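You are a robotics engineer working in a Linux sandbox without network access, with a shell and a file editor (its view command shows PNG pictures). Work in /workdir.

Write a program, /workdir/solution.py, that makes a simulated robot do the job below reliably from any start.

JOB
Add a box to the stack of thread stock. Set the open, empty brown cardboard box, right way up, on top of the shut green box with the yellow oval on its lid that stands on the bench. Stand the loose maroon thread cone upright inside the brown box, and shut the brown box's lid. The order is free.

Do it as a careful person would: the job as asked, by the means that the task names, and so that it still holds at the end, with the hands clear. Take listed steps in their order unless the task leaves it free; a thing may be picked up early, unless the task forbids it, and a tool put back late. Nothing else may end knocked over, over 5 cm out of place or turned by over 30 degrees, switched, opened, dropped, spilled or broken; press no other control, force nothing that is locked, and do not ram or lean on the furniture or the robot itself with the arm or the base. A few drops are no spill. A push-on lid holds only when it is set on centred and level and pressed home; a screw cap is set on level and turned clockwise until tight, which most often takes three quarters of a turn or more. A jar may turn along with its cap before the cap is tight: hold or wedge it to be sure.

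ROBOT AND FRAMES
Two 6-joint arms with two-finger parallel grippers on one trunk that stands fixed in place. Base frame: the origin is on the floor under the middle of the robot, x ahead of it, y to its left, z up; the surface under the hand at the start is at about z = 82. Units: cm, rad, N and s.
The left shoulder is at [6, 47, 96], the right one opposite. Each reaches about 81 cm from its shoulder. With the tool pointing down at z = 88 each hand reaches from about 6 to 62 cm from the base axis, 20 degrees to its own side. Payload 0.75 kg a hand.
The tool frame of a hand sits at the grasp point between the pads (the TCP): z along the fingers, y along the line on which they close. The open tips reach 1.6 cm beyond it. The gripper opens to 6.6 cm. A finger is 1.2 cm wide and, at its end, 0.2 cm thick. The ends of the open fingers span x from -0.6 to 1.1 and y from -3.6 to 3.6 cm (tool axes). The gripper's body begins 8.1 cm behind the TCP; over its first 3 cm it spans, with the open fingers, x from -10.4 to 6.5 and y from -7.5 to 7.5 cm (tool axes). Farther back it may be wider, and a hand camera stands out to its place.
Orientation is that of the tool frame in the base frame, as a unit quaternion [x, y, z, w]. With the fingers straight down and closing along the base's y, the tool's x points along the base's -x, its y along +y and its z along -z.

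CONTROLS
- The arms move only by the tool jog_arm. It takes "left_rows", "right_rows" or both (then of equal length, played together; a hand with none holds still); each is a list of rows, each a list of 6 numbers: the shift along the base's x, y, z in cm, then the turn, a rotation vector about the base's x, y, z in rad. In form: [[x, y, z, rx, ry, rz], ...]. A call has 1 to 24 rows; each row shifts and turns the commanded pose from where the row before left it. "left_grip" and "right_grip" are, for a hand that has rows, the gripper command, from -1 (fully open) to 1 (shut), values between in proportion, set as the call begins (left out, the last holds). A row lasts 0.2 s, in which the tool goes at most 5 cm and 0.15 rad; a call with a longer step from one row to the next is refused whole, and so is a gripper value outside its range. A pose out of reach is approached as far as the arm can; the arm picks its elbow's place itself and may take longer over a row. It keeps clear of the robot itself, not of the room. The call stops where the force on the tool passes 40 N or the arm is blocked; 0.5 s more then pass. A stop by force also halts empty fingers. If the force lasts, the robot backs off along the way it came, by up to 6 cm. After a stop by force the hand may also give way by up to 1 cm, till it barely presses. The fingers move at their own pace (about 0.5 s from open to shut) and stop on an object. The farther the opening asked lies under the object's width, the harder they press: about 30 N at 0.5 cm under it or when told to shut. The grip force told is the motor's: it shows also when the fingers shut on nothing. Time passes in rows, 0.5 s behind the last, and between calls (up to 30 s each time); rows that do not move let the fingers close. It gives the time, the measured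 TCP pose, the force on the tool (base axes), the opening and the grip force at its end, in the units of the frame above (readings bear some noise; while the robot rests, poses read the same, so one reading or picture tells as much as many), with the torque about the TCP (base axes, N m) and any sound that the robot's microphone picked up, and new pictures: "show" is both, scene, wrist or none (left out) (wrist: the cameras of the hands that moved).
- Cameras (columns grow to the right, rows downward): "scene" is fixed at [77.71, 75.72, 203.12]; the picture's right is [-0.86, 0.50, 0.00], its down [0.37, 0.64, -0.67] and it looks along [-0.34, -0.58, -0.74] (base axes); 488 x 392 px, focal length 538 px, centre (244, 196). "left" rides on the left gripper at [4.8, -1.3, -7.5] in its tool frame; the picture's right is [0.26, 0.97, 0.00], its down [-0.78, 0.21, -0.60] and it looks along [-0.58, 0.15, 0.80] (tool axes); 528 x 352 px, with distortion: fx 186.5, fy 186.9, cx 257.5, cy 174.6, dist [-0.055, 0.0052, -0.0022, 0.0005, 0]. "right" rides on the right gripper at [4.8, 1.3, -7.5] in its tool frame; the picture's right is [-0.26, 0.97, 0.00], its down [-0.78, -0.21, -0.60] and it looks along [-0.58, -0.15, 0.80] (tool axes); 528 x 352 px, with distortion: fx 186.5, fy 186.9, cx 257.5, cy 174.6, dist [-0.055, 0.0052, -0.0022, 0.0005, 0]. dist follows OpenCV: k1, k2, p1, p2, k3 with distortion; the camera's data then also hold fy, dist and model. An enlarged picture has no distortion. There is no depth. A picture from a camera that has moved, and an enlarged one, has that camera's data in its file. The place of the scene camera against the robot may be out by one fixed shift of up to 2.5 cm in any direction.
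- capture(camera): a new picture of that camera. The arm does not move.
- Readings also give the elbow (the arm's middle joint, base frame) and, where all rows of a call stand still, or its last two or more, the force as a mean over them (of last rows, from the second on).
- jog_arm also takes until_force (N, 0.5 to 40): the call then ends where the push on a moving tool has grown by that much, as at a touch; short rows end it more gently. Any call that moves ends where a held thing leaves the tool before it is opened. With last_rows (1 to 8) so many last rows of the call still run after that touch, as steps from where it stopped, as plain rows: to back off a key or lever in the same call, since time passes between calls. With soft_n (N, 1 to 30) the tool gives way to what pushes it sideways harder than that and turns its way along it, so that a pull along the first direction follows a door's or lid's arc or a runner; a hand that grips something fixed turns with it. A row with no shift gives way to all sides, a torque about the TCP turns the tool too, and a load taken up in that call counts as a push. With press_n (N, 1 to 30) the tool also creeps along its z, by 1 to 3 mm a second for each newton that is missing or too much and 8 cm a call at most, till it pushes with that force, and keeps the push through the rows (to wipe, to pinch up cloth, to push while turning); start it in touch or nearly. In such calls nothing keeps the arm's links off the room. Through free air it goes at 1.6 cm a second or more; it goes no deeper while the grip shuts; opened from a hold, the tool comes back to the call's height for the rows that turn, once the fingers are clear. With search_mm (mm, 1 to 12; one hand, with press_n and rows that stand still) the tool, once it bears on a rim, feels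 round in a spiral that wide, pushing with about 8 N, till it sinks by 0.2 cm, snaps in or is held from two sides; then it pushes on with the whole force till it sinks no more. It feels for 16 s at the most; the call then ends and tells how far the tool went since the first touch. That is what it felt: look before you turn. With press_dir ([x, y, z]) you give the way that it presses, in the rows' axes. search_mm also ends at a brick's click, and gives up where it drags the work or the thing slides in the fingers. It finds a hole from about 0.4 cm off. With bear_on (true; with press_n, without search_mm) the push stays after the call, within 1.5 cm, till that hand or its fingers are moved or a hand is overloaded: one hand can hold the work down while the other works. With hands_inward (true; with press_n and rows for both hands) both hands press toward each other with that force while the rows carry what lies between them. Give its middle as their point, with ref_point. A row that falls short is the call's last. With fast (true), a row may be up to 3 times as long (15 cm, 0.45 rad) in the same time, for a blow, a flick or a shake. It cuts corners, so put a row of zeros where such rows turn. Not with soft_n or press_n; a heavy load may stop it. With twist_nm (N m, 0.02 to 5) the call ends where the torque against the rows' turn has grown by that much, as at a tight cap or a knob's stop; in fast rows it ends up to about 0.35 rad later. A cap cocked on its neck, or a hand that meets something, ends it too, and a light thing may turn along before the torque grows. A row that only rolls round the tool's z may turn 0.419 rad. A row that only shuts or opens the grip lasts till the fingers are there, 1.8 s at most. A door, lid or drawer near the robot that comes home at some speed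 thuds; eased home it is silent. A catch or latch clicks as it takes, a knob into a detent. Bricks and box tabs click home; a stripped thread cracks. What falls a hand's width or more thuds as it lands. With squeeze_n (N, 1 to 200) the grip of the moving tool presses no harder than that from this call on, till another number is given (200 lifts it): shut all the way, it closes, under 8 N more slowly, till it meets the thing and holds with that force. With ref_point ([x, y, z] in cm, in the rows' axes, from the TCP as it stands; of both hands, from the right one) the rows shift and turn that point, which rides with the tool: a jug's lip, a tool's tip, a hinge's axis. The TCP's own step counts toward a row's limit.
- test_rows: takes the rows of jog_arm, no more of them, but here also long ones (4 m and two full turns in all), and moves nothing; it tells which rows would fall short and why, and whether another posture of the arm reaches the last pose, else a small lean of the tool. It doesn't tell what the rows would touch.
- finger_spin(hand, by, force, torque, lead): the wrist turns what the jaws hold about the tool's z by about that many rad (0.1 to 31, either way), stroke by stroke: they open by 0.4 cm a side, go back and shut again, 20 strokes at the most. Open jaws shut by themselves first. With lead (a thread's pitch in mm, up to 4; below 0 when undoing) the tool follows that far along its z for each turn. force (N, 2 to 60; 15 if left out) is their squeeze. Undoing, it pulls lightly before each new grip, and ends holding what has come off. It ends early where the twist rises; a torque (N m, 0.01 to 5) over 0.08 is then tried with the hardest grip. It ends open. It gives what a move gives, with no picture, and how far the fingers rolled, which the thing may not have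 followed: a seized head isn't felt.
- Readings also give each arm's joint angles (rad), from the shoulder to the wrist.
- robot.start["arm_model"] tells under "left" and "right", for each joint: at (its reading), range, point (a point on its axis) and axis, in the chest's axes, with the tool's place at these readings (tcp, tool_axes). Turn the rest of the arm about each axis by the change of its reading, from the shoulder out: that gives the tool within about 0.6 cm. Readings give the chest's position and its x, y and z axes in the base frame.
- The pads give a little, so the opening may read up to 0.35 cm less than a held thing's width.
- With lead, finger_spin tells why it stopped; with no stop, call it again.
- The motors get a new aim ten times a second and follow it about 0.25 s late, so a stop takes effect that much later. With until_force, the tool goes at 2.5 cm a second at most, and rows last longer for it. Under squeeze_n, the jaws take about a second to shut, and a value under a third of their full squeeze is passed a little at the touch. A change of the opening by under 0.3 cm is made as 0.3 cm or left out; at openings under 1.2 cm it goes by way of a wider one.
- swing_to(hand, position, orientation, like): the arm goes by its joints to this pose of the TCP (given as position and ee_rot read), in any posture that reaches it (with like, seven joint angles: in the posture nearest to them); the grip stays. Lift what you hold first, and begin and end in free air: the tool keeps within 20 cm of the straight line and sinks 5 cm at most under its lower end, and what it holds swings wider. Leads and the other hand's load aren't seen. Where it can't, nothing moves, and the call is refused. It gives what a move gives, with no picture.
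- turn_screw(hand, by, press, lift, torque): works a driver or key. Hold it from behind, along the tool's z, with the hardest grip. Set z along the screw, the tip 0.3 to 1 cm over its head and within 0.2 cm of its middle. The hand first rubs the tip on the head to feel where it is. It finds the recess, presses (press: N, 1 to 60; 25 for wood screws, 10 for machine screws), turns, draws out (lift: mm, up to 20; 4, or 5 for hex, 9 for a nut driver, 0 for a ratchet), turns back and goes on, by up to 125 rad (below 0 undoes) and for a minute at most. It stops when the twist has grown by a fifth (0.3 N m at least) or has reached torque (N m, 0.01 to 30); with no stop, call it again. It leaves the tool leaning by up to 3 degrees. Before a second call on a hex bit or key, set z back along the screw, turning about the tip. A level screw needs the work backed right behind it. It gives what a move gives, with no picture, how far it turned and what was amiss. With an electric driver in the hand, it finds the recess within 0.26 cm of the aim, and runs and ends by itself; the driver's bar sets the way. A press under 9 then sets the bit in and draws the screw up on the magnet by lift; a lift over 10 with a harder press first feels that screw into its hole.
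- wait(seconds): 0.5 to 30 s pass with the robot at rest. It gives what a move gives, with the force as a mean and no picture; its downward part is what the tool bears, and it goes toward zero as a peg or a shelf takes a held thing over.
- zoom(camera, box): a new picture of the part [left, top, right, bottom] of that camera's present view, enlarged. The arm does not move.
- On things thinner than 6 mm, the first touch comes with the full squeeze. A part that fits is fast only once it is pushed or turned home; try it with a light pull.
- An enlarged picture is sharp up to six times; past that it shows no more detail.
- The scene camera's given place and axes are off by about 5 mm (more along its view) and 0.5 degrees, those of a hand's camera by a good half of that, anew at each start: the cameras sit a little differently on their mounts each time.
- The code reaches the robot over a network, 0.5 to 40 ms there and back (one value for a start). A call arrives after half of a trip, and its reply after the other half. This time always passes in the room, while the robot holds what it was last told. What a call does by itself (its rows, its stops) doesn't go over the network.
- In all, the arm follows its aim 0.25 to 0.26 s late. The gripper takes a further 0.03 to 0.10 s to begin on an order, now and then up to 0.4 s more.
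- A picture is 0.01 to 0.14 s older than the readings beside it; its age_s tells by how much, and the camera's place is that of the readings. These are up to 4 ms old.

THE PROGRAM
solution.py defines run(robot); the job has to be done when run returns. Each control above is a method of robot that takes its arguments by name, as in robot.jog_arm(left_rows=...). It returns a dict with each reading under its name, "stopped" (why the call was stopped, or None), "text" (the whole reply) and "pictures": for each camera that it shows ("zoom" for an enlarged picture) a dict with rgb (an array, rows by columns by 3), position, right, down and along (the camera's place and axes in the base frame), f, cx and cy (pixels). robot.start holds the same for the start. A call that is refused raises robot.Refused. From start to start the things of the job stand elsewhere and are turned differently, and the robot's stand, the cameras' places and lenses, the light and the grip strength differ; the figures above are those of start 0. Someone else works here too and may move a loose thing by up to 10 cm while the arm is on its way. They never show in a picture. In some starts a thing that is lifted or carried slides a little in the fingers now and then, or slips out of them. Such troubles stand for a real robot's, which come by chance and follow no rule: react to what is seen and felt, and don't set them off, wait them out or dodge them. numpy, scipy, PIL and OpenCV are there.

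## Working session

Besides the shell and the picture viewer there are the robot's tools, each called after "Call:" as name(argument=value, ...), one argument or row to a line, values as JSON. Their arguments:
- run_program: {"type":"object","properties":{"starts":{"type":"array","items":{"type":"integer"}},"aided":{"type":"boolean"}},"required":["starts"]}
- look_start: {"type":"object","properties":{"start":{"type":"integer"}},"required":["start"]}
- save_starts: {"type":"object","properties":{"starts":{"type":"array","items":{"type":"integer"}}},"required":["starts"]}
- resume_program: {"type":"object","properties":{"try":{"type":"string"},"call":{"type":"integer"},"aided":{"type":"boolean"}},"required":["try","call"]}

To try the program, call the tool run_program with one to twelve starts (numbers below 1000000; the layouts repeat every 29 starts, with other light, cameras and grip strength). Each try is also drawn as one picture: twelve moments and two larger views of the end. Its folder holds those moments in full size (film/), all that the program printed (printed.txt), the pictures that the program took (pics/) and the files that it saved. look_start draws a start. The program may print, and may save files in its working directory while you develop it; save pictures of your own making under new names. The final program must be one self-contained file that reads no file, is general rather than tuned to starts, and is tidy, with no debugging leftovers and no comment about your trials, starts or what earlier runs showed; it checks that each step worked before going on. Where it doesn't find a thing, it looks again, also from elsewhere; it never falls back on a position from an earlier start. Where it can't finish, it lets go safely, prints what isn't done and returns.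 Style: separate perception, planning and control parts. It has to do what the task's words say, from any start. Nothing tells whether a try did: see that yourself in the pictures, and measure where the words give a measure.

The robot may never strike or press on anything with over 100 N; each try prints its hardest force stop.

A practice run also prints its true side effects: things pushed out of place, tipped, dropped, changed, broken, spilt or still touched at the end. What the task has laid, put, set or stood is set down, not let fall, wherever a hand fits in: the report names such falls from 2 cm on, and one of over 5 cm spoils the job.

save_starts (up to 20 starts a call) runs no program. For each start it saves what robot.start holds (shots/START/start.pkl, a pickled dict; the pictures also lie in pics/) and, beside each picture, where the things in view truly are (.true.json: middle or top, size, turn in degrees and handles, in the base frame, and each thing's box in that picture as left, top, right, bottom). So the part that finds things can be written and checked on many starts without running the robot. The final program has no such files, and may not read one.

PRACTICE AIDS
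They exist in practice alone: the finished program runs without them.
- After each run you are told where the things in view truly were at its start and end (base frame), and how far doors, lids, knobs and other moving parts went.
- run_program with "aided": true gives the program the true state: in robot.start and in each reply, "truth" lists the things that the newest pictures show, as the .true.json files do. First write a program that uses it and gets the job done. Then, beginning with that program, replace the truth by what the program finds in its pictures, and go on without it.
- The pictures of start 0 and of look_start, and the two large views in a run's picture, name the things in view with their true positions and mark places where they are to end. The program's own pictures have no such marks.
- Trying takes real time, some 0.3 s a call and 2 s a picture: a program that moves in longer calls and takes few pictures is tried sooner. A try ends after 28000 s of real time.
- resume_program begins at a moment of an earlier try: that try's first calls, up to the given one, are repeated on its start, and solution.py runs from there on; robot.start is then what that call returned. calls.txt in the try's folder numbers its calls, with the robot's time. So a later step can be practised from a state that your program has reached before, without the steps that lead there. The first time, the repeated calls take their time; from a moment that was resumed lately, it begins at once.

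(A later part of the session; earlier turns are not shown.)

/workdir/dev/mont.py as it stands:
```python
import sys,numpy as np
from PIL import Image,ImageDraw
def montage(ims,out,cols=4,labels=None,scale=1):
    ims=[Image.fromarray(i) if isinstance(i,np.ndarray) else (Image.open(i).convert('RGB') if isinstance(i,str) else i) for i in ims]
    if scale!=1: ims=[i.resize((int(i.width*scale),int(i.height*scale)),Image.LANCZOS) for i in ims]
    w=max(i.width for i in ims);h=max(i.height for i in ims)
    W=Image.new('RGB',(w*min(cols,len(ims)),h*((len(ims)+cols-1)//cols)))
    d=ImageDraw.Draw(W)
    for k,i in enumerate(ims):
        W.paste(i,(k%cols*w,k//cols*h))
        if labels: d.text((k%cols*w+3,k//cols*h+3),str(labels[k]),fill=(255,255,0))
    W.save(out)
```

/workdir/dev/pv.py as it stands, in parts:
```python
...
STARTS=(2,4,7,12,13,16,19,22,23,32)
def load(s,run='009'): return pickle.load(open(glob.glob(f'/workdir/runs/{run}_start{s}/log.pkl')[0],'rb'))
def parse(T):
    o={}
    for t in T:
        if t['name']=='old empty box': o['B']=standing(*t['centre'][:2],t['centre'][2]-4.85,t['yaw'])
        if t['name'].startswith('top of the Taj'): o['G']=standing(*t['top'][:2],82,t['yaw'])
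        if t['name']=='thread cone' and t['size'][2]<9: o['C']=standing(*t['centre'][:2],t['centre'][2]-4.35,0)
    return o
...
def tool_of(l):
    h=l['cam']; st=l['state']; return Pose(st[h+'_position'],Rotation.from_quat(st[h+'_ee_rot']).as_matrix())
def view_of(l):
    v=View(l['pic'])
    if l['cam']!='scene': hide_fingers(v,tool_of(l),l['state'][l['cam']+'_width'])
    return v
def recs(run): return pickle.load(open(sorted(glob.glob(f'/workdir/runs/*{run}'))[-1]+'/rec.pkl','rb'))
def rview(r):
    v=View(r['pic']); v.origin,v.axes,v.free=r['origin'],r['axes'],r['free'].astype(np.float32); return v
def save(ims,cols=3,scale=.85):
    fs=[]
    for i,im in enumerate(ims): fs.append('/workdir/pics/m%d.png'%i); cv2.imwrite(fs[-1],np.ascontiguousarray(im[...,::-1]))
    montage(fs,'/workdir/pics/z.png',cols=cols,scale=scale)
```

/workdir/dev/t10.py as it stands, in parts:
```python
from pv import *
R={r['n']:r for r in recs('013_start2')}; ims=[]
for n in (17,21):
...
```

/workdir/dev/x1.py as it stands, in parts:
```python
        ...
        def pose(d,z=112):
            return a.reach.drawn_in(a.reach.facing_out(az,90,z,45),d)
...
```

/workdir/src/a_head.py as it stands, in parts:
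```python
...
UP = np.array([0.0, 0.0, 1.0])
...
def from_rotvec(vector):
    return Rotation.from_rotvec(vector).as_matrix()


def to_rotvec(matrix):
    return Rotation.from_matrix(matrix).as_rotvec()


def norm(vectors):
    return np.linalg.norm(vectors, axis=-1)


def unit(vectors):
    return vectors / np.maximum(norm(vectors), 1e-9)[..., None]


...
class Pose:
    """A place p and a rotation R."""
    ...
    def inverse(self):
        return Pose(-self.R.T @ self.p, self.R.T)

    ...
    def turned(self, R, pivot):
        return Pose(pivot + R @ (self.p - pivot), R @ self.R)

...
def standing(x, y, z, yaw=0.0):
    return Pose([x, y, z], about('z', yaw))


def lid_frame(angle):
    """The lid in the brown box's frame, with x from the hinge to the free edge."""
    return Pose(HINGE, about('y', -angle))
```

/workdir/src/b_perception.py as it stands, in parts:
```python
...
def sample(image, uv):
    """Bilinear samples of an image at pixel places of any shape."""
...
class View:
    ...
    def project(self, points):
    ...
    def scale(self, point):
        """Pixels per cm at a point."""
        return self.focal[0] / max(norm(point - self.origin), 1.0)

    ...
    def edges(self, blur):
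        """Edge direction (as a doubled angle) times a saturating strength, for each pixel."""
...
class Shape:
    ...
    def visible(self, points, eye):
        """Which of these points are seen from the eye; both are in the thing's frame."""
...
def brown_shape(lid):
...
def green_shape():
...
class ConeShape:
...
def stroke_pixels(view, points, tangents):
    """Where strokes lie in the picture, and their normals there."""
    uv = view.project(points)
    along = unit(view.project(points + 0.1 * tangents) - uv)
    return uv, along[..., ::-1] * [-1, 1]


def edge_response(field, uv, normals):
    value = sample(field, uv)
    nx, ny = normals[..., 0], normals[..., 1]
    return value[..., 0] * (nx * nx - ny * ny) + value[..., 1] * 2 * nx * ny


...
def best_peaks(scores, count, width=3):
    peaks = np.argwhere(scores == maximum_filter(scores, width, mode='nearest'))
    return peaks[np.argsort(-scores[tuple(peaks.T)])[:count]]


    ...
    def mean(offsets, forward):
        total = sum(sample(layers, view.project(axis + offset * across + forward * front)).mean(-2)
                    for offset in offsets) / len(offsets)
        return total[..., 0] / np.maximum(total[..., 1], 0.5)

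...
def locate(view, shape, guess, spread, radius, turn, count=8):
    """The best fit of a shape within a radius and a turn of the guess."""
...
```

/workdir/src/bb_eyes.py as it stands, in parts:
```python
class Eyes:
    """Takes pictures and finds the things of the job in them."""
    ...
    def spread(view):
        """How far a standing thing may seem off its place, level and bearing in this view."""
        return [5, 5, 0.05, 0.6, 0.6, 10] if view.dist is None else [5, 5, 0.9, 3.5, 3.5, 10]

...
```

View /workdir/pics/z.png

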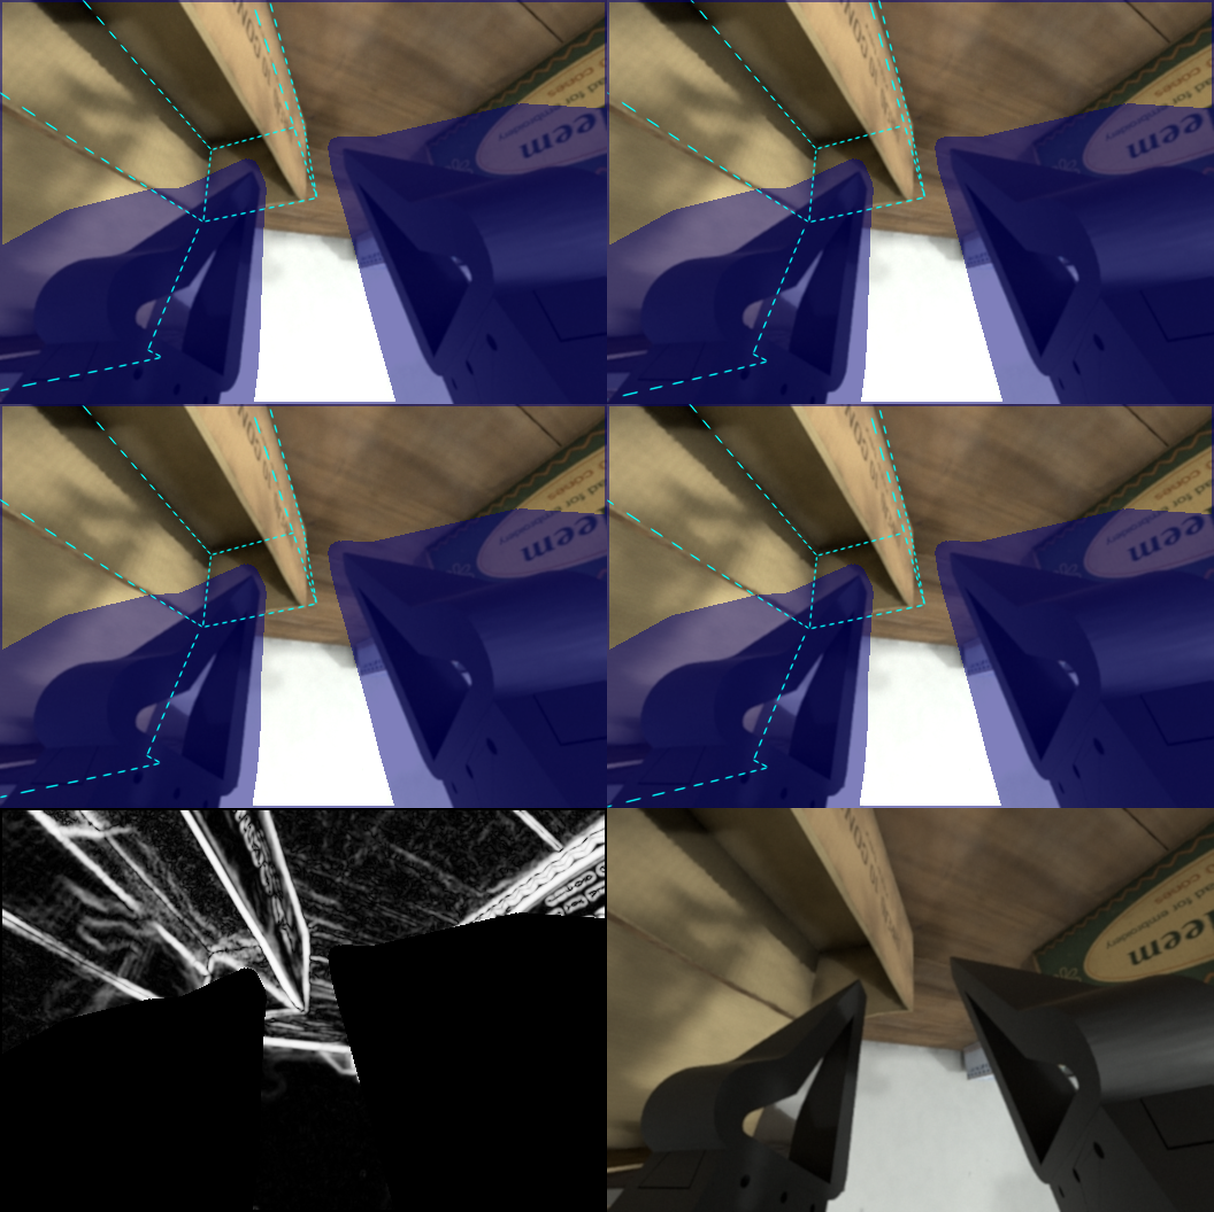

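```bash
cd /workdir; cat >> dev/pv.py <<'EOF'
def fk(st,side,q):
    m=st['arm_model'][side]; T=Pose(st['chest position'],np.array(st['chest axes'],float).T); ax=[];pt=[]
    for a,p,d in zip(np.array(m['axis'],float),np.array(m['point'],float),np.array(q)-m['at']):
        ax.append(T.R@unit(a)); pt.append(T(p)); T=T@Pose([0,0,0]).turned(from_rotvec(unit(a)*d),p)
    k=[0,1,3,4,5,6]
    return T@Pose(m['tcp'],np.array(m['tool_axes'],float).T),np.array(ax)[k],np.array(pt)[k]
def joint_err(st,side,q,D):
    """D: rigid motion taking read hand to true hand."""
    tool,ax,pt=fk(st,side,q); c=tool([0,0,5])
    J=np.vstack([np.cross(ax,c-pt).T/.3,ax.T/np.radians(.8)]); e=np.r_[(D(c)-c)/.3,to_rotvec(D.R)/np.radians(.8)]
    dq=np.linalg.solve(J.T@J+np.eye(6)/np.radians(6)**2,J.T@e)
    com=tool([-1.5,0,-11]); tq=[a@np.cross(com-p,-UP) for a,p in zip(ax,pt)]
    return np.degrees(dq),np.array(tq)
EOF
cat > dev/t11.py <<'EOF'
from pv import *
np.set_printoptions(precision=1,suppress=True,linewidth=200,formatter={'float':lambda x:'%5.1f'%x})
for s in (2,4,7,12,13,16):
    st=pickle.load(open(f'/workdir/shots/{s}/start.pkl','rb'))
    for l in load(s):
        if l['cam']=='scene': continue
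        o=parse(l['truth']); v=view_of(l); k='B' if l['cam']=='right' else 'G'
        if k not in o: continue
        f=locate(v,brown_shape(110) if k=='B' else green_shape(),o[k],Eyes.spread(v),4,12)
        dq,tq=joint_err(st,l['cam'],l['state'][l['cam']+'_joint angles'],o[k]@f.pose.inverse())
        print(s,l['cam'][0],'%.2f/%3d'%(f.score,f.seen),'dq',dq,'tq',tq[3:])
EOF
cd dev; python t11.py
```

```text
2 r 0.60/188 dq [ -2.8   2.0  -3.6   1.7   4.4  -0.3] tq [ -0.1   2.9   0.0]
2 r 0.60/187 dq [ -5.8   2.6  -3.5   6.8   3.9  -7.5] tq [ -0.1   5.5   0.0]
2 r 0.63/158 dq [  0.9   1.2   0.3  -2.4   1.8   2.7] tq [  5.9   1.4  -0.0]
2 r 0.60/105 dq [  0.6  -0.6   2.1  -2.3  -0.3   2.4] tq [ -0.7   5.4   0.0]
2 r 0.45/ 23 dq [  2.4  -4.3   7.3  -3.6  -4.3   2.7] tq [ -4.5   4.2   0.0]
2 l 0.73/231 dq [  2.5   1.6  -3.3  -2.1   2.1   4.1] tq [ -0.2   5.7   0.0]
2 l 0.73/219 dq [  0.6   0.1  -1.5  -0.5   1.3   2.5] tq [ -2.2   4.6   0.0]
2 l 0.73/182 dq [ -0.1   0.3  -3.0  -0.3   3.3   1.1] tq [ -2.2   2.0   0.1]
2 l 0.74/167 dq [ -0.4  -1.6   1.1   0.0  -0.2   1.7] tq [ -3.9   1.8   0.1]
2 l 0.68/133 dq [ -0.8  -0.7   0.6   0.4  -0.0   0.9] tq [ -4.5   0.9   0.0]
2 l 0.27/ 13 dq [  1.3  -5.1   7.1  -0.2  -6.1   9.2] tq [ -4.5   0.9   0.0]
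4 r 0.69/183 dq [  1.2  -0.2   0.4   2.6  -1.5   0.6] tq [ -0.1   2.9   0.0]
4 r 0.71/209 dq [  3.2   0.2  -1.4  -0.7   0.3   4.1] tq [ -0.1   5.6   0.0]
4 r 0.69/173 dq [ -0.5  -0.0   0.4   3.1  -0.7  -1.2] tq [  5.3   2.5  -0.0]
4 r 0.68/105 dq [  3.3   5.1  -6.7  -2.1   2.8   5.1] tq [ -0.1   5.7   0.0]
4 r 0.45/ 37 dq [ 14.4  -2.8   4.8 -12.7 -10.7  24.4] tq [ -4.3   4.4   0.0]
4 l 0.73/229 dq [  1.4   1.8  -2.1  -0.6   0.8   4.8] tq [  0.0   5.8   0.0]
4 l 0.72/193 dq [  0.6   0.7  -0.9  -0.0  -0.2   4.4] tq [ -2.1   4.6   0.0]
4 l 0.65/163 dq [  0.8   0.4  -1.0  -0.4   0.2   4.0] tq [ -2.1   2.3   0.0]
4 l 0.68/152 dq [ -0.4  -0.3   0.5   1.1  -1.1   3.1] tq [ -4.0   2.0   0.0]
4 l 0.63/133 dq [ -0.1  -1.4   2.4   0.9  -2.7   3.9] tq [ -4.6   1.2   0.0]
4 l 0.44/ 28 dq [  0.5  -0.6   1.0  -0.4  -2.4   4.7] tq [ -4.6   1.2   0.0]
7 r 0.65/170 dq [ -2.5   2.6  -3.6   1.0   1.9  -4.5] tq [ -0.2   3.0   0.0]
7 r 0.64/198 dq [ -3.7   3.0  -4.1   4.0   2.4  -7.5] tq [ -0.2   5.5   0.0]
7 r 0.70/166 dq [  0.9   1.1  -1.2  -1.6   0.4   0.2] tq [ -4.7   3.6   0.0]
7 r 0.57/164 dq [  1.5   1.5  -1.0  -2.7  -0.3   1.0] tq [ -0.2   5.7   0.0]
7 r 0.64/108 dq [  1.8  -1.4   2.1  -2.5  -2.7   1.4] tq [ -4.3   4.4   0.0]
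7 l 0.67/241 dq [ -0.9   2.0  -3.4   2.0   3.5  -2.3] tq [ -0.2   5.7   0.0]
7 l 0.66/200 dq [ -1.4   2.5  -4.9   2.4   5.0  -2.6] tq [ -2.2   4.6   0.0]
7 l 0.67/182 dq [ -1.0   1.8  -4.2   1.8   4.9  -1.5] tq [ -1.6   2.4   0.1]
7 l 0.64/139 dq [ -1.5   0.7  -1.6   2.4   2.9  -2.2] tq [ -3.3   2.7   0.1]
7 l 0.64/130 dq [ -1.1   0.8  -1.4   2.5   2.1  -1.6] tq [ -4.0   2.0   0.1]
7 l 0.45/ 35 dq [  2.4  -1.1   1.7  -0.9  -3.0   6.6] tq [ -4.0   2.0   0.1]
12 r 0.60/199 dq [ -0.6   0.0  -0.4   1.8  -0.3  -1.9] tq [ -0.1   3.0   0.0]
12 r 0.65/197 dq [ -0.3  -0.2  -0.0   1.5  -0.8  -1.5] tq [ -0.2   5.6   0.0]
12 r 0.68/183 dq [  0.4  -0.0  -0.1   0.4  -0.8  -0.1] tq [  0.2   6.4   0.0]
12 r 0.60/143 dq [ -2.5   1.7  -3.4   4.4   2.2  -4.7] tq [ -0.1   5.8   0.0]
12 r 0.62/ 55 dq [  2.1   0.5  -1.8  -2.7  -1.1   3.6] tq [ -4.4   4.2   0.0]
12 l 0.72/234 dq [  2.7   2.9  -4.3  -3.3   3.8   2.5] tq [  0.1   5.8   0.0]
12 l 0.66/198 dq [ -0.0   1.9  -3.9  -1.1   4.2  -0.0] tq [ -2.2   4.6   0.0]
12 l 0.61/ 79 dq [  0.6  -2.8   2.2  -2.1  -0.3   1.2] tq [ -2.5   1.9   0.0]
12 l 0.63/ 89 dq [ -1.0  -1.4   0.4  -1.4   1.1  -0.9] tq [ -4.4   1.4   0.0]
12 l 0.68/110 dq [ -0.7  -0.6  -0.0  -1.4   1.0  -0.5] tq [ -4.8   0.3   0.0]
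12 l 0.12/ 15 dq [  6.2  17.4 -26.1  -1.1   9.0  -0.8] tq [ -4.8   0.3   0.0]
13 r 0.60/207 dq [ -5.7   1.3  -1.7   3.5   1.7 -12.1] tq [ -0.1   2.9   0.0]
13 r 0.58/203 dq [ -6.1   2.3  -2.9   6.2   2.7 -15.4] tq [ -0.2   5.6   0.0]
13 r 0.60/152 dq [  1.4   1.4  -1.7  -3.1   1.5  -4.5] tq [  6.4  -0.5  -0.0]
13 r 0.48/ 60 dq [  0.2   2.7  -2.5  -2.4   0.9  -3.4] tq [ -0.1   5.7   0.0]
13 r 0.04/ 19 dq [ -3.4 -10.7  15.9   1.8  -2.7  -5.0] tq [ -4.1   4.7   0.0]
13 l 0.72/223 dq [  3.6   2.0  -3.6  -2.3   1.3   2.7] tq [  0.1   5.8  -0.0]
13 l 0.72/200 dq [  1.3  -0.2  -1.2  -0.3  -0.3   0.9] tq [ -2.2   4.5   0.0]
13 l 0.70/143 dq [ -1.7  -1.9   2.6   2.7  -3.0  -2.6] tq [ -3.0   0.8   0.0]
13 l 0.71/172 dq [ -2.0  -2.7   3.5   2.6  -2.8  -2.3] tq [ -4.6  -0.5  -0.0]
13 l 0.74/201 dq [ -8.0   1.7   8.1  11.0  -6.3 -14.0] tq [ -4.7  -1.5   0.0]
13 l 0.00/  0 dq [  0.0   0.0   0.0   0.0   0.0   0.0] tq [ -4.7  -1.5   0.0]
16 r 0.52/201 dq [ -4.1  -0.7  -0.1   6.2   1.2  -4.3] tq [ -0.1   3.0   0.0]
16 r 0.52/198 dq [ -4.8  -0.7   0.0   7.6   1.2  -5.6] tq [ -0.1   5.6   0.0]
16 r 0.46/164 dq [ -0.8  -0.3   0.5   3.4   0.6  -3.0] tq [  5.3  -1.7  -0.0]
16 r 0.41/ 79 dq [  0.4  -2.4   2.4   2.6   0.0  -0.0] tq [ -0.1   5.7   0.0]
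16 r 0.04/ 22 dq [ -4.3   1.2  -1.3  -2.9  -3.3   7.4] tq [ -4.6   4.1   0.0]
16 l 0.70/235 dq [  0.6   1.5  -2.6   1.6   1.5   0.9] tq [  0.0   5.7  -0.0]
16 l 0.70/200 dq [  0.2   0.2  -0.9   1.8   0.1   0.9] tq [ -2.1   4.6   0.0]
16 l 0.73/193 dq [ -0.2  -0.3  -0.5   2.6  -0.0   0.3] tq [ -1.9   2.3   0.0]
16 l 0.72/189 dq [ -2.0  -1.2   1.6   4.3  -1.2  -2.4] tq [ -3.8   2.0   0.0]
16 l 0.73/168 dq [ -2.0  -0.2   1.6   5.2  -2.0  -3.0] tq [ -4.3   1.0   0.0]
16 l 0.09/ 16 dq [ 24.1  -4.0   4.6  -2.1 -16.2  34.8] tq [ -4.3   1.0   0.0]
```

```bash
cd /workdir; cat > dev/t11.py <<'EOF'
from pv import *
np.set_printoptions(precision=1,suppress=True,linewidth=200,formatter={'float':lambda x:'%5.1f'%x})
for s in (2,4,7,13,16):
    for i,l in enumerate(load(s)):
        if l['cam']=='scene': continue
        o=parse(l['truth']); v=view_of(l); tool=tool_of(l); out=''
        for k in 'BG':
            if k not in o: continue
            f=locate(v,brown_shape(110) if k=='B' else green_shape(),o[k],Eyes.spread(v),4,12)
            if f.seen<60 or f.score<.45: continue
            D=o[k]@f.pose.inverse()
            out+=' | %s %.2f/%3d dist %2.0f tcp%s rot%s'%(k,f.score,f.seen,norm(o[k].p-v.origin),D(tool.p)-tool.p,np.degrees(to_rotvec(D.R)))
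        if out: print(s,i,l['cam'][0],out)
EOF
cd dev; python t11.py
```

```text
2 4 r  | B 0.60/188 dist 43 tcp[  0.4  -1.5   0.3] rot[  0.5   3.4  -2.1]
2 5 r  | B 0.60/187 dist 38 tcp[  1.3  -2.1  -0.2] rot[  2.4   4.1   1.0] | G 0.69/ 68 dist 50 tcp[ -0.6  -2.1  -0.1] rot[ -0.2   0.6  -1.6]
2 6 r  | B 0.63/158 dist 33 tcp[ -0.5  -0.0  -0.9] rot[ -2.3  -0.1  -3.4]
2 7 r  | B 0.60/105 dist 46 tcp[ -0.2  -0.6  -0.9] rot[ -1.8  -0.1  -2.0] | G 0.75/239 dist 43 tcp[  0.2  -0.2   0.1] rot[ -2.7   0.9  -2.3]
2 8 r  | G 0.79/214 dist 41 tcp[  0.3  -0.3  -0.1] rot[ -2.8   1.9  -1.3]
2 9 l  | G 0.73/231 dist 45 tcp[ -0.4  -1.3   0.8] rot[  0.6   0.3   1.5]
2 10 l  | B 0.53/122 dist 64 tcp[ -0.3  -0.5  -0.2] rot[ -2.1   0.4   2.2] | G 0.73/219 dist 39 tcp[ -0.2  -0.3   0.7] rot[ -0.1   0.6   1.5]
2 11 l  | B 0.52/179 dist 70 tcp[ -1.5  -1.0   0.3] rot[ -1.0  -0.4   3.5] | G 0.73/182 dist 42 tcp[  0.0   0.1   1.4] rot[  0.6   0.6   0.8]
2 12 l  | G 0.74/167 dist 38 tcp[ -0.4   0.5   0.5] rot[ -0.3  -0.1   2.1]
2 13 l  | G 0.68/133 dist 33 tcp[  0.0   0.5   0.3] rot[ -0.4   0.4   1.7]
4 4 r  | B 0.69/183 dist 43 tcp[ -0.5   1.6  -0.1] rot[  3.0   0.1   1.1]
4 5 r  | B 0.71/209 dist 39 tcp[ -0.5   1.7   0.8] rot[  1.3  -0.2  -0.5] | G 0.72/114 dist 52 tcp[  4.4   1.2   0.7] rot[  2.8   5.0   5.4]
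4 6 r  | B 0.69/173 dist 33 tcp[ -0.5   0.3  -0.7] rot[  1.5   2.5   0.5] | G 0.70/ 74 dist 39 tcp[ -2.4   0.7  -0.7] rot[  1.7  -0.1  -1.8]
4 7 r  | B 0.68/105 dist 42 tcp[ -0.3   3.0  -0.0] rot[ -1.1   1.3  -1.6] | G 0.76/232 dist 44 tcp[ -0.2   0.8   1.1] rot[  1.8   1.9   1.9]
4 8 r  | G 0.79/187 dist 40 tcp[ -0.1   0.6   1.4] rot[  3.6  -0.1   0.7]
4 9 l  | B 0.49/ 97 dist 63 tcp[  0.4  -1.2  -0.1] rot[ -1.8   2.1   3.5] | G 0.73/229 dist 44 tcp[ -0.0  -1.1   0.1] rot[ -0.8   1.6   3.1]
4 10 l  | B 0.51/139 dist 59 tcp[  0.1  -0.6  -0.4] rot[ -2.6   1.9   4.2] | G 0.72/193 dist 38 tcp[  0.1  -0.6   0.1] rot[ -1.0   1.3   3.6]
4 11 l  | B 0.48/131 dist 61 tcp[ -1.1   0.8   0.7] rot[ -1.0   0.9   4.9] | G 0.65/163 dist 39 tcp[  0.0  -0.6   0.3] rot[ -0.1   0.1   3.3]
4 12 l  | G 0.68/152 dist 34 tcp[  0.2  -0.1   0.1] rot[ -1.4   0.8   3.9]
4 13 l  | G 0.63/133 dist 30 tcp[ -0.2   0.0   0.0] rot[ -1.1   0.5   5.1]
7 4 r  | B 0.65/170 dist 43 tcp[  1.5  -1.0   0.1] rot[ -0.1   1.0   2.2] | G 0.70/ 82 dist 50 tcp[  1.3  -1.1   0.5] rot[ -0.8   0.8   0.7]
7 5 r  | B 0.64/198 dist 38 tcp[  1.8  -1.0   0.2] rot[  0.2   1.5   3.2] | G 0.73/101 dist 46 tcp[ -0.6   0.0   0.3] rot[ -1.7  -1.8  -1.0]
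7 6 r  | B 0.70/166 dist 34 tcp[  0.3   0.4  -0.4] rot[ -1.6   0.2   1.0] | G 0.59/ 95 dist 47 tcp[  1.8  -1.2   0.3] rot[ -1.1   0.2   2.7]
7 7 r  | B 0.57/164 dist 46 tcp[  0.3   0.8  -0.5] rot[ -1.8  -1.5   0.2] | G 0.78/230 dist 44 tcp[  0.4   0.8   0.4] rot[ -2.1  -0.9   0.2]
7 8 r  | B 0.64/108 dist 37 tcp[ -0.5   0.5  -0.2] rot[ -1.0  -2.1  -0.9] | G 0.81/208 dist 40 tcp[  0.2   0.5   0.1] rot[ -2.2  -0.7   0.5]
7 9 l  | G 0.67/241 dist 45 tcp[  0.2  -0.2   0.2] rot[  1.1   2.2  -1.7]
7 10 l  | G 0.66/200 dist 39 tcp[  0.5   0.1   0.6] rot[  0.4   2.7  -2.3]
7 11 l  | G 0.67/182 dist 40 tcp[  0.1   0.1   0.9] rot[  0.5   3.0  -1.3]
7 12 l  | G 0.64/139 dist 35 tcp[  0.2   0.3   0.5] rot[ -1.0   2.3  -0.9]
7 13 l  | G 0.64/130 dist 30 tcp[  0.2  -0.0   0.3] rot[ -1.4   2.0  -0.4]
13 4 r  | B 0.60/207 dist 43 tcp[  1.3  -1.8   0.1] rot[  1.0   1.9   7.1]
13 5 r  | B 0.58/203 dist 39 tcp[  1.5  -1.4   0.2] rot[ -1.5   1.4   8.1] | G 0.64/ 69 dist 56 tcp[  2.0  -5.0   0.1] rot[ -0.2   0.2   8.2]
13 6 r  | B 0.60/152 dist 33 tcp[  0.1   0.5   0.4] rot[ -4.5  -0.2   4.0]
13 7 r  | B 0.48/ 60 dist 43 tcp[  1.1   0.5  -0.8] rot[ -3.3  -2.7   2.7] | G 0.71/242 dist 44 tcp[ -0.1   0.4   0.6] rot[ -4.5  -2.5   4.6]
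13 8 r  | G 0.76/217 dist 40 tcp[  0.3  -0.3   0.4] rot[ -3.0  -2.0   5.9]
13 9 l  | B 0.57/ 94 dist 67 tcp[ -0.7  -2.4   0.5] rot[ -0.9  -1.7   0.1] | G 0.72/223 dist 44 tcp[ -0.3  -1.8   1.1] rot[  0.6  -0.8  -0.8]
13 10 l  | B 0.52/ 98 dist 62 tcp[ -1.2  -1.8  -0.7] rot[ -2.8  -3.0   1.4] | G 0.72/200 dist 38 tcp[ -0.1  -0.9   1.0] rot[ -0.9  -1.3  -0.4]
13 11 l  | G 0.70/143 dist 52 tcp[ -0.1   0.1  -0.1] rot[ -2.5  -3.0  -0.4]
13 12 l  | G 0.71/172 dist 49 tcp[ -0.6   0.3   0.1] rot[ -1.9  -3.3   1.6]
13 13 l  | G 0.74/201 dist 44 tcp[ -0.6   1.8  -3.7] rot[-10.0  -3.3   2.3]
16 4 r  | B 0.52/201 dist 43 tcp[ -0.5  -0.3   0.3] rot[  5.2   2.3   1.3] | G 0.63/ 76 dist 54 tcp[  0.6   1.6   1.0] rot[  1.7   3.7   2.2]
16 5 r  | B 0.52/198 dist 39 tcp[ -0.3  -0.5   0.1] rot[  4.9   2.3   0.6] | G 0.68/103 dist 51 tcp[ -1.0   0.6   0.5] rot[  2.5   1.6  -0.8]
16 6 r  | B 0.46/164 dist 33 tcp[ -0.3  -0.1  -0.5] rot[  1.6   4.6   2.3]
16 7 r  | G 0.68/239 dist 43 tcp[ -0.4  -0.1   0.4] rot[  0.1   3.1   0.8]
16 8 r  | G 0.72/205 dist 40 tcp[ -0.3  -0.1   0.9] rot[  2.5   1.1   0.1]
16 9 l  | B 0.47/108 dist 68 tcp[ -1.3  -1.2  -0.4] rot[ -2.7   1.3   0.9] | G 0.70/235 dist 44 tcp[ -0.4  -1.0   0.5] rot[ -0.8   2.0   0.0]
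16 10 l  | G 0.70/200 dist 38 tcp[ -0.3  -0.7   0.5] rot[ -1.8   1.4   0.6]
16 11 l  | G 0.73/193 dist 48 tcp[ -0.3  -0.7   0.5] rot[ -2.7   0.8   0.4]
16 12 l  | G 0.72/189 dist 45 tcp[ -0.1  -0.1   0.2] rot[ -4.1   0.1   1.3]
16 13 l  | G 0.73/168 dist 40 tcp[  0.3  -0.2  -0.1] rot[ -4.3   0.2   2.2]
```

```bash
cd /workdir; cat > dev/t7.py <<'EOF'
from pv import *
def views():
    for s in STARTS:
        for l in load(s):
            o=parse(l['truth'])
            if 'B' in o and l['cam']=='scene': yield view_of(l),o['B']
    for run in ('013_start2','013_start8','013_start10','013_start1','013_start3','011_start14','011_start2'):
        last=None
        for r in recs(run):
            t=r['truth'].get('B')
            if r['kind']=='B' and r['pic'].get('dist') is None and t and t['tilt']==0 and t['centre']!=last and r['fit'][2]>.45 and r['n']>3 and r['truth'].get('L',{'now':110})['now']==110:
                v=rview(r)
                if v.scale(np.array(t['centre']))>6.5: last=t['centre']; yield v,standing(*t['centre'][:2],t['centre'][2]-4.85,t['yaw'])
F=lid_frame(110); I=Pose([0,0,0])
X,Y,Z=np.eye(3)
E={'rimF':(I,[6,0,9.7],Y,9,X,Z),'rimB':(I,[-6,0,9.7],Y,9,X,Z),'rimE':(I,[0,10,9.7],X,5,Y,Z),'botF':(I,[6,0,0],Y,9,X,Z),'botB':(I,[-6,0,0],Y,9,X,Z),'botE':(I,[0,10,0],X,5,Y,Z),
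 'verF':(I,[6,10,5],Z,4,X,Y),'verB':(I,[-6,10,5],Z,4,X,Y),'lidS':(F,[6,10,0],X,5,Y,Z),'lidT':(F,[12,0,0],Y,9,X,Z),'flap':(F,[11.7,0,-1.8],Y,8,X,Z)}
o=np.arange(-1.2,1.21,.05); acc={k:np.zeros((len(o),len(o))) for k in E}; n=dict.fromkeys(E,0); sh=brown_shape(110); N=0
for v,B in views():
    if v.scale(B.p)<6: continue
    f=locate(v,sh,B,[5,5,.05,.3,.3,10],4,6,4)
    if f.score<.42: continue
    N+=1; P=Pose(f.pose.p,B.R); eye=P.inverse()(v.origin)
    for k,(fr,c,d,h,a,b) in E.items():
        for m in ((1,-1) if c[1] else (1,)):
            line=np.array(c)+np.linspace(-h,h,9)[:,None]*d; M=np.array([1,m,1])
            vis=sh.visible(fr(line*M+(0 if k[:3]!='lid' else [0,0,.25]))*[1.01,1.01,1.02],eye)&(sample(v.free,v.project(P(fr(line*M))))>.9)
            if vis.sum()<4: continue
            g=(line[vis][None,None]+o[:,None,None,None]*a+o[None,:,None,None]*b)*M
            uv,nr=stroke_pixels(v,P(fr(g)),P.R@fr.R@d); acc[k]+=edge_response(v.edges(0),uv,nr).mean(2); n[k]+=1
print(N); ims=[]
for k in E:
    A=acc[k]/n[k]; print(k,n[k],[(round(float(o[i]),2),round(float(o[j]),2),round(float(A[i,j]),2)) for i,j in best_peaks(A,2,5)])
    im=cv2.resize((np.clip(A.T[::-1],0,1)*255).astype(np.uint8),None,fx=4,fy=4,interpolation=0); im=np.dstack([im]*3); cv2.drawMarker(im,(98,98),(255,0,0),0,8); cv2.putText(im,k,(3,14),0,.5,(255,255,0)); ims.append(im)
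save(ims,6,1)
EOF
cd dev; python t7.py
```

```text
32
rimF 28 [(-0.2, 0.15, 0.85), (1.2, -1.2, 0.1)]
rimB 20 [(0.35, 0.65, 0.74), (0.95, -0.85, 0.09)]
rimE 51 [(0.0, -0.05, 0.82), (0.8, 1.0, 0.3)]
botF 22 [(0.15, 0.0, 0.63), (0.9, -0.85, 0.09)]
botB 5 [(0.05, -0.25, 0.55), (-0.25, 0.4, 0.5)]
botE 24 [(-0.1, -0.3, 0.48), (0.8, -0.1, 0.21)]
verF 46 [(0.1, 0.1, 0.65)]
verB 29 [(-0.05, 0.2, 0.45), (-1.2, -0.8, 0.19)]
lidS 51 [(0.2, -0.05, 0.58)]
lidT 26 [(0.2, 0.2, 0.61), (-0.7, 0.2, 0.45)]
flap 27 [(0.15, -0.1, 0.54), (0.9, 1.2, 0.45)]
```

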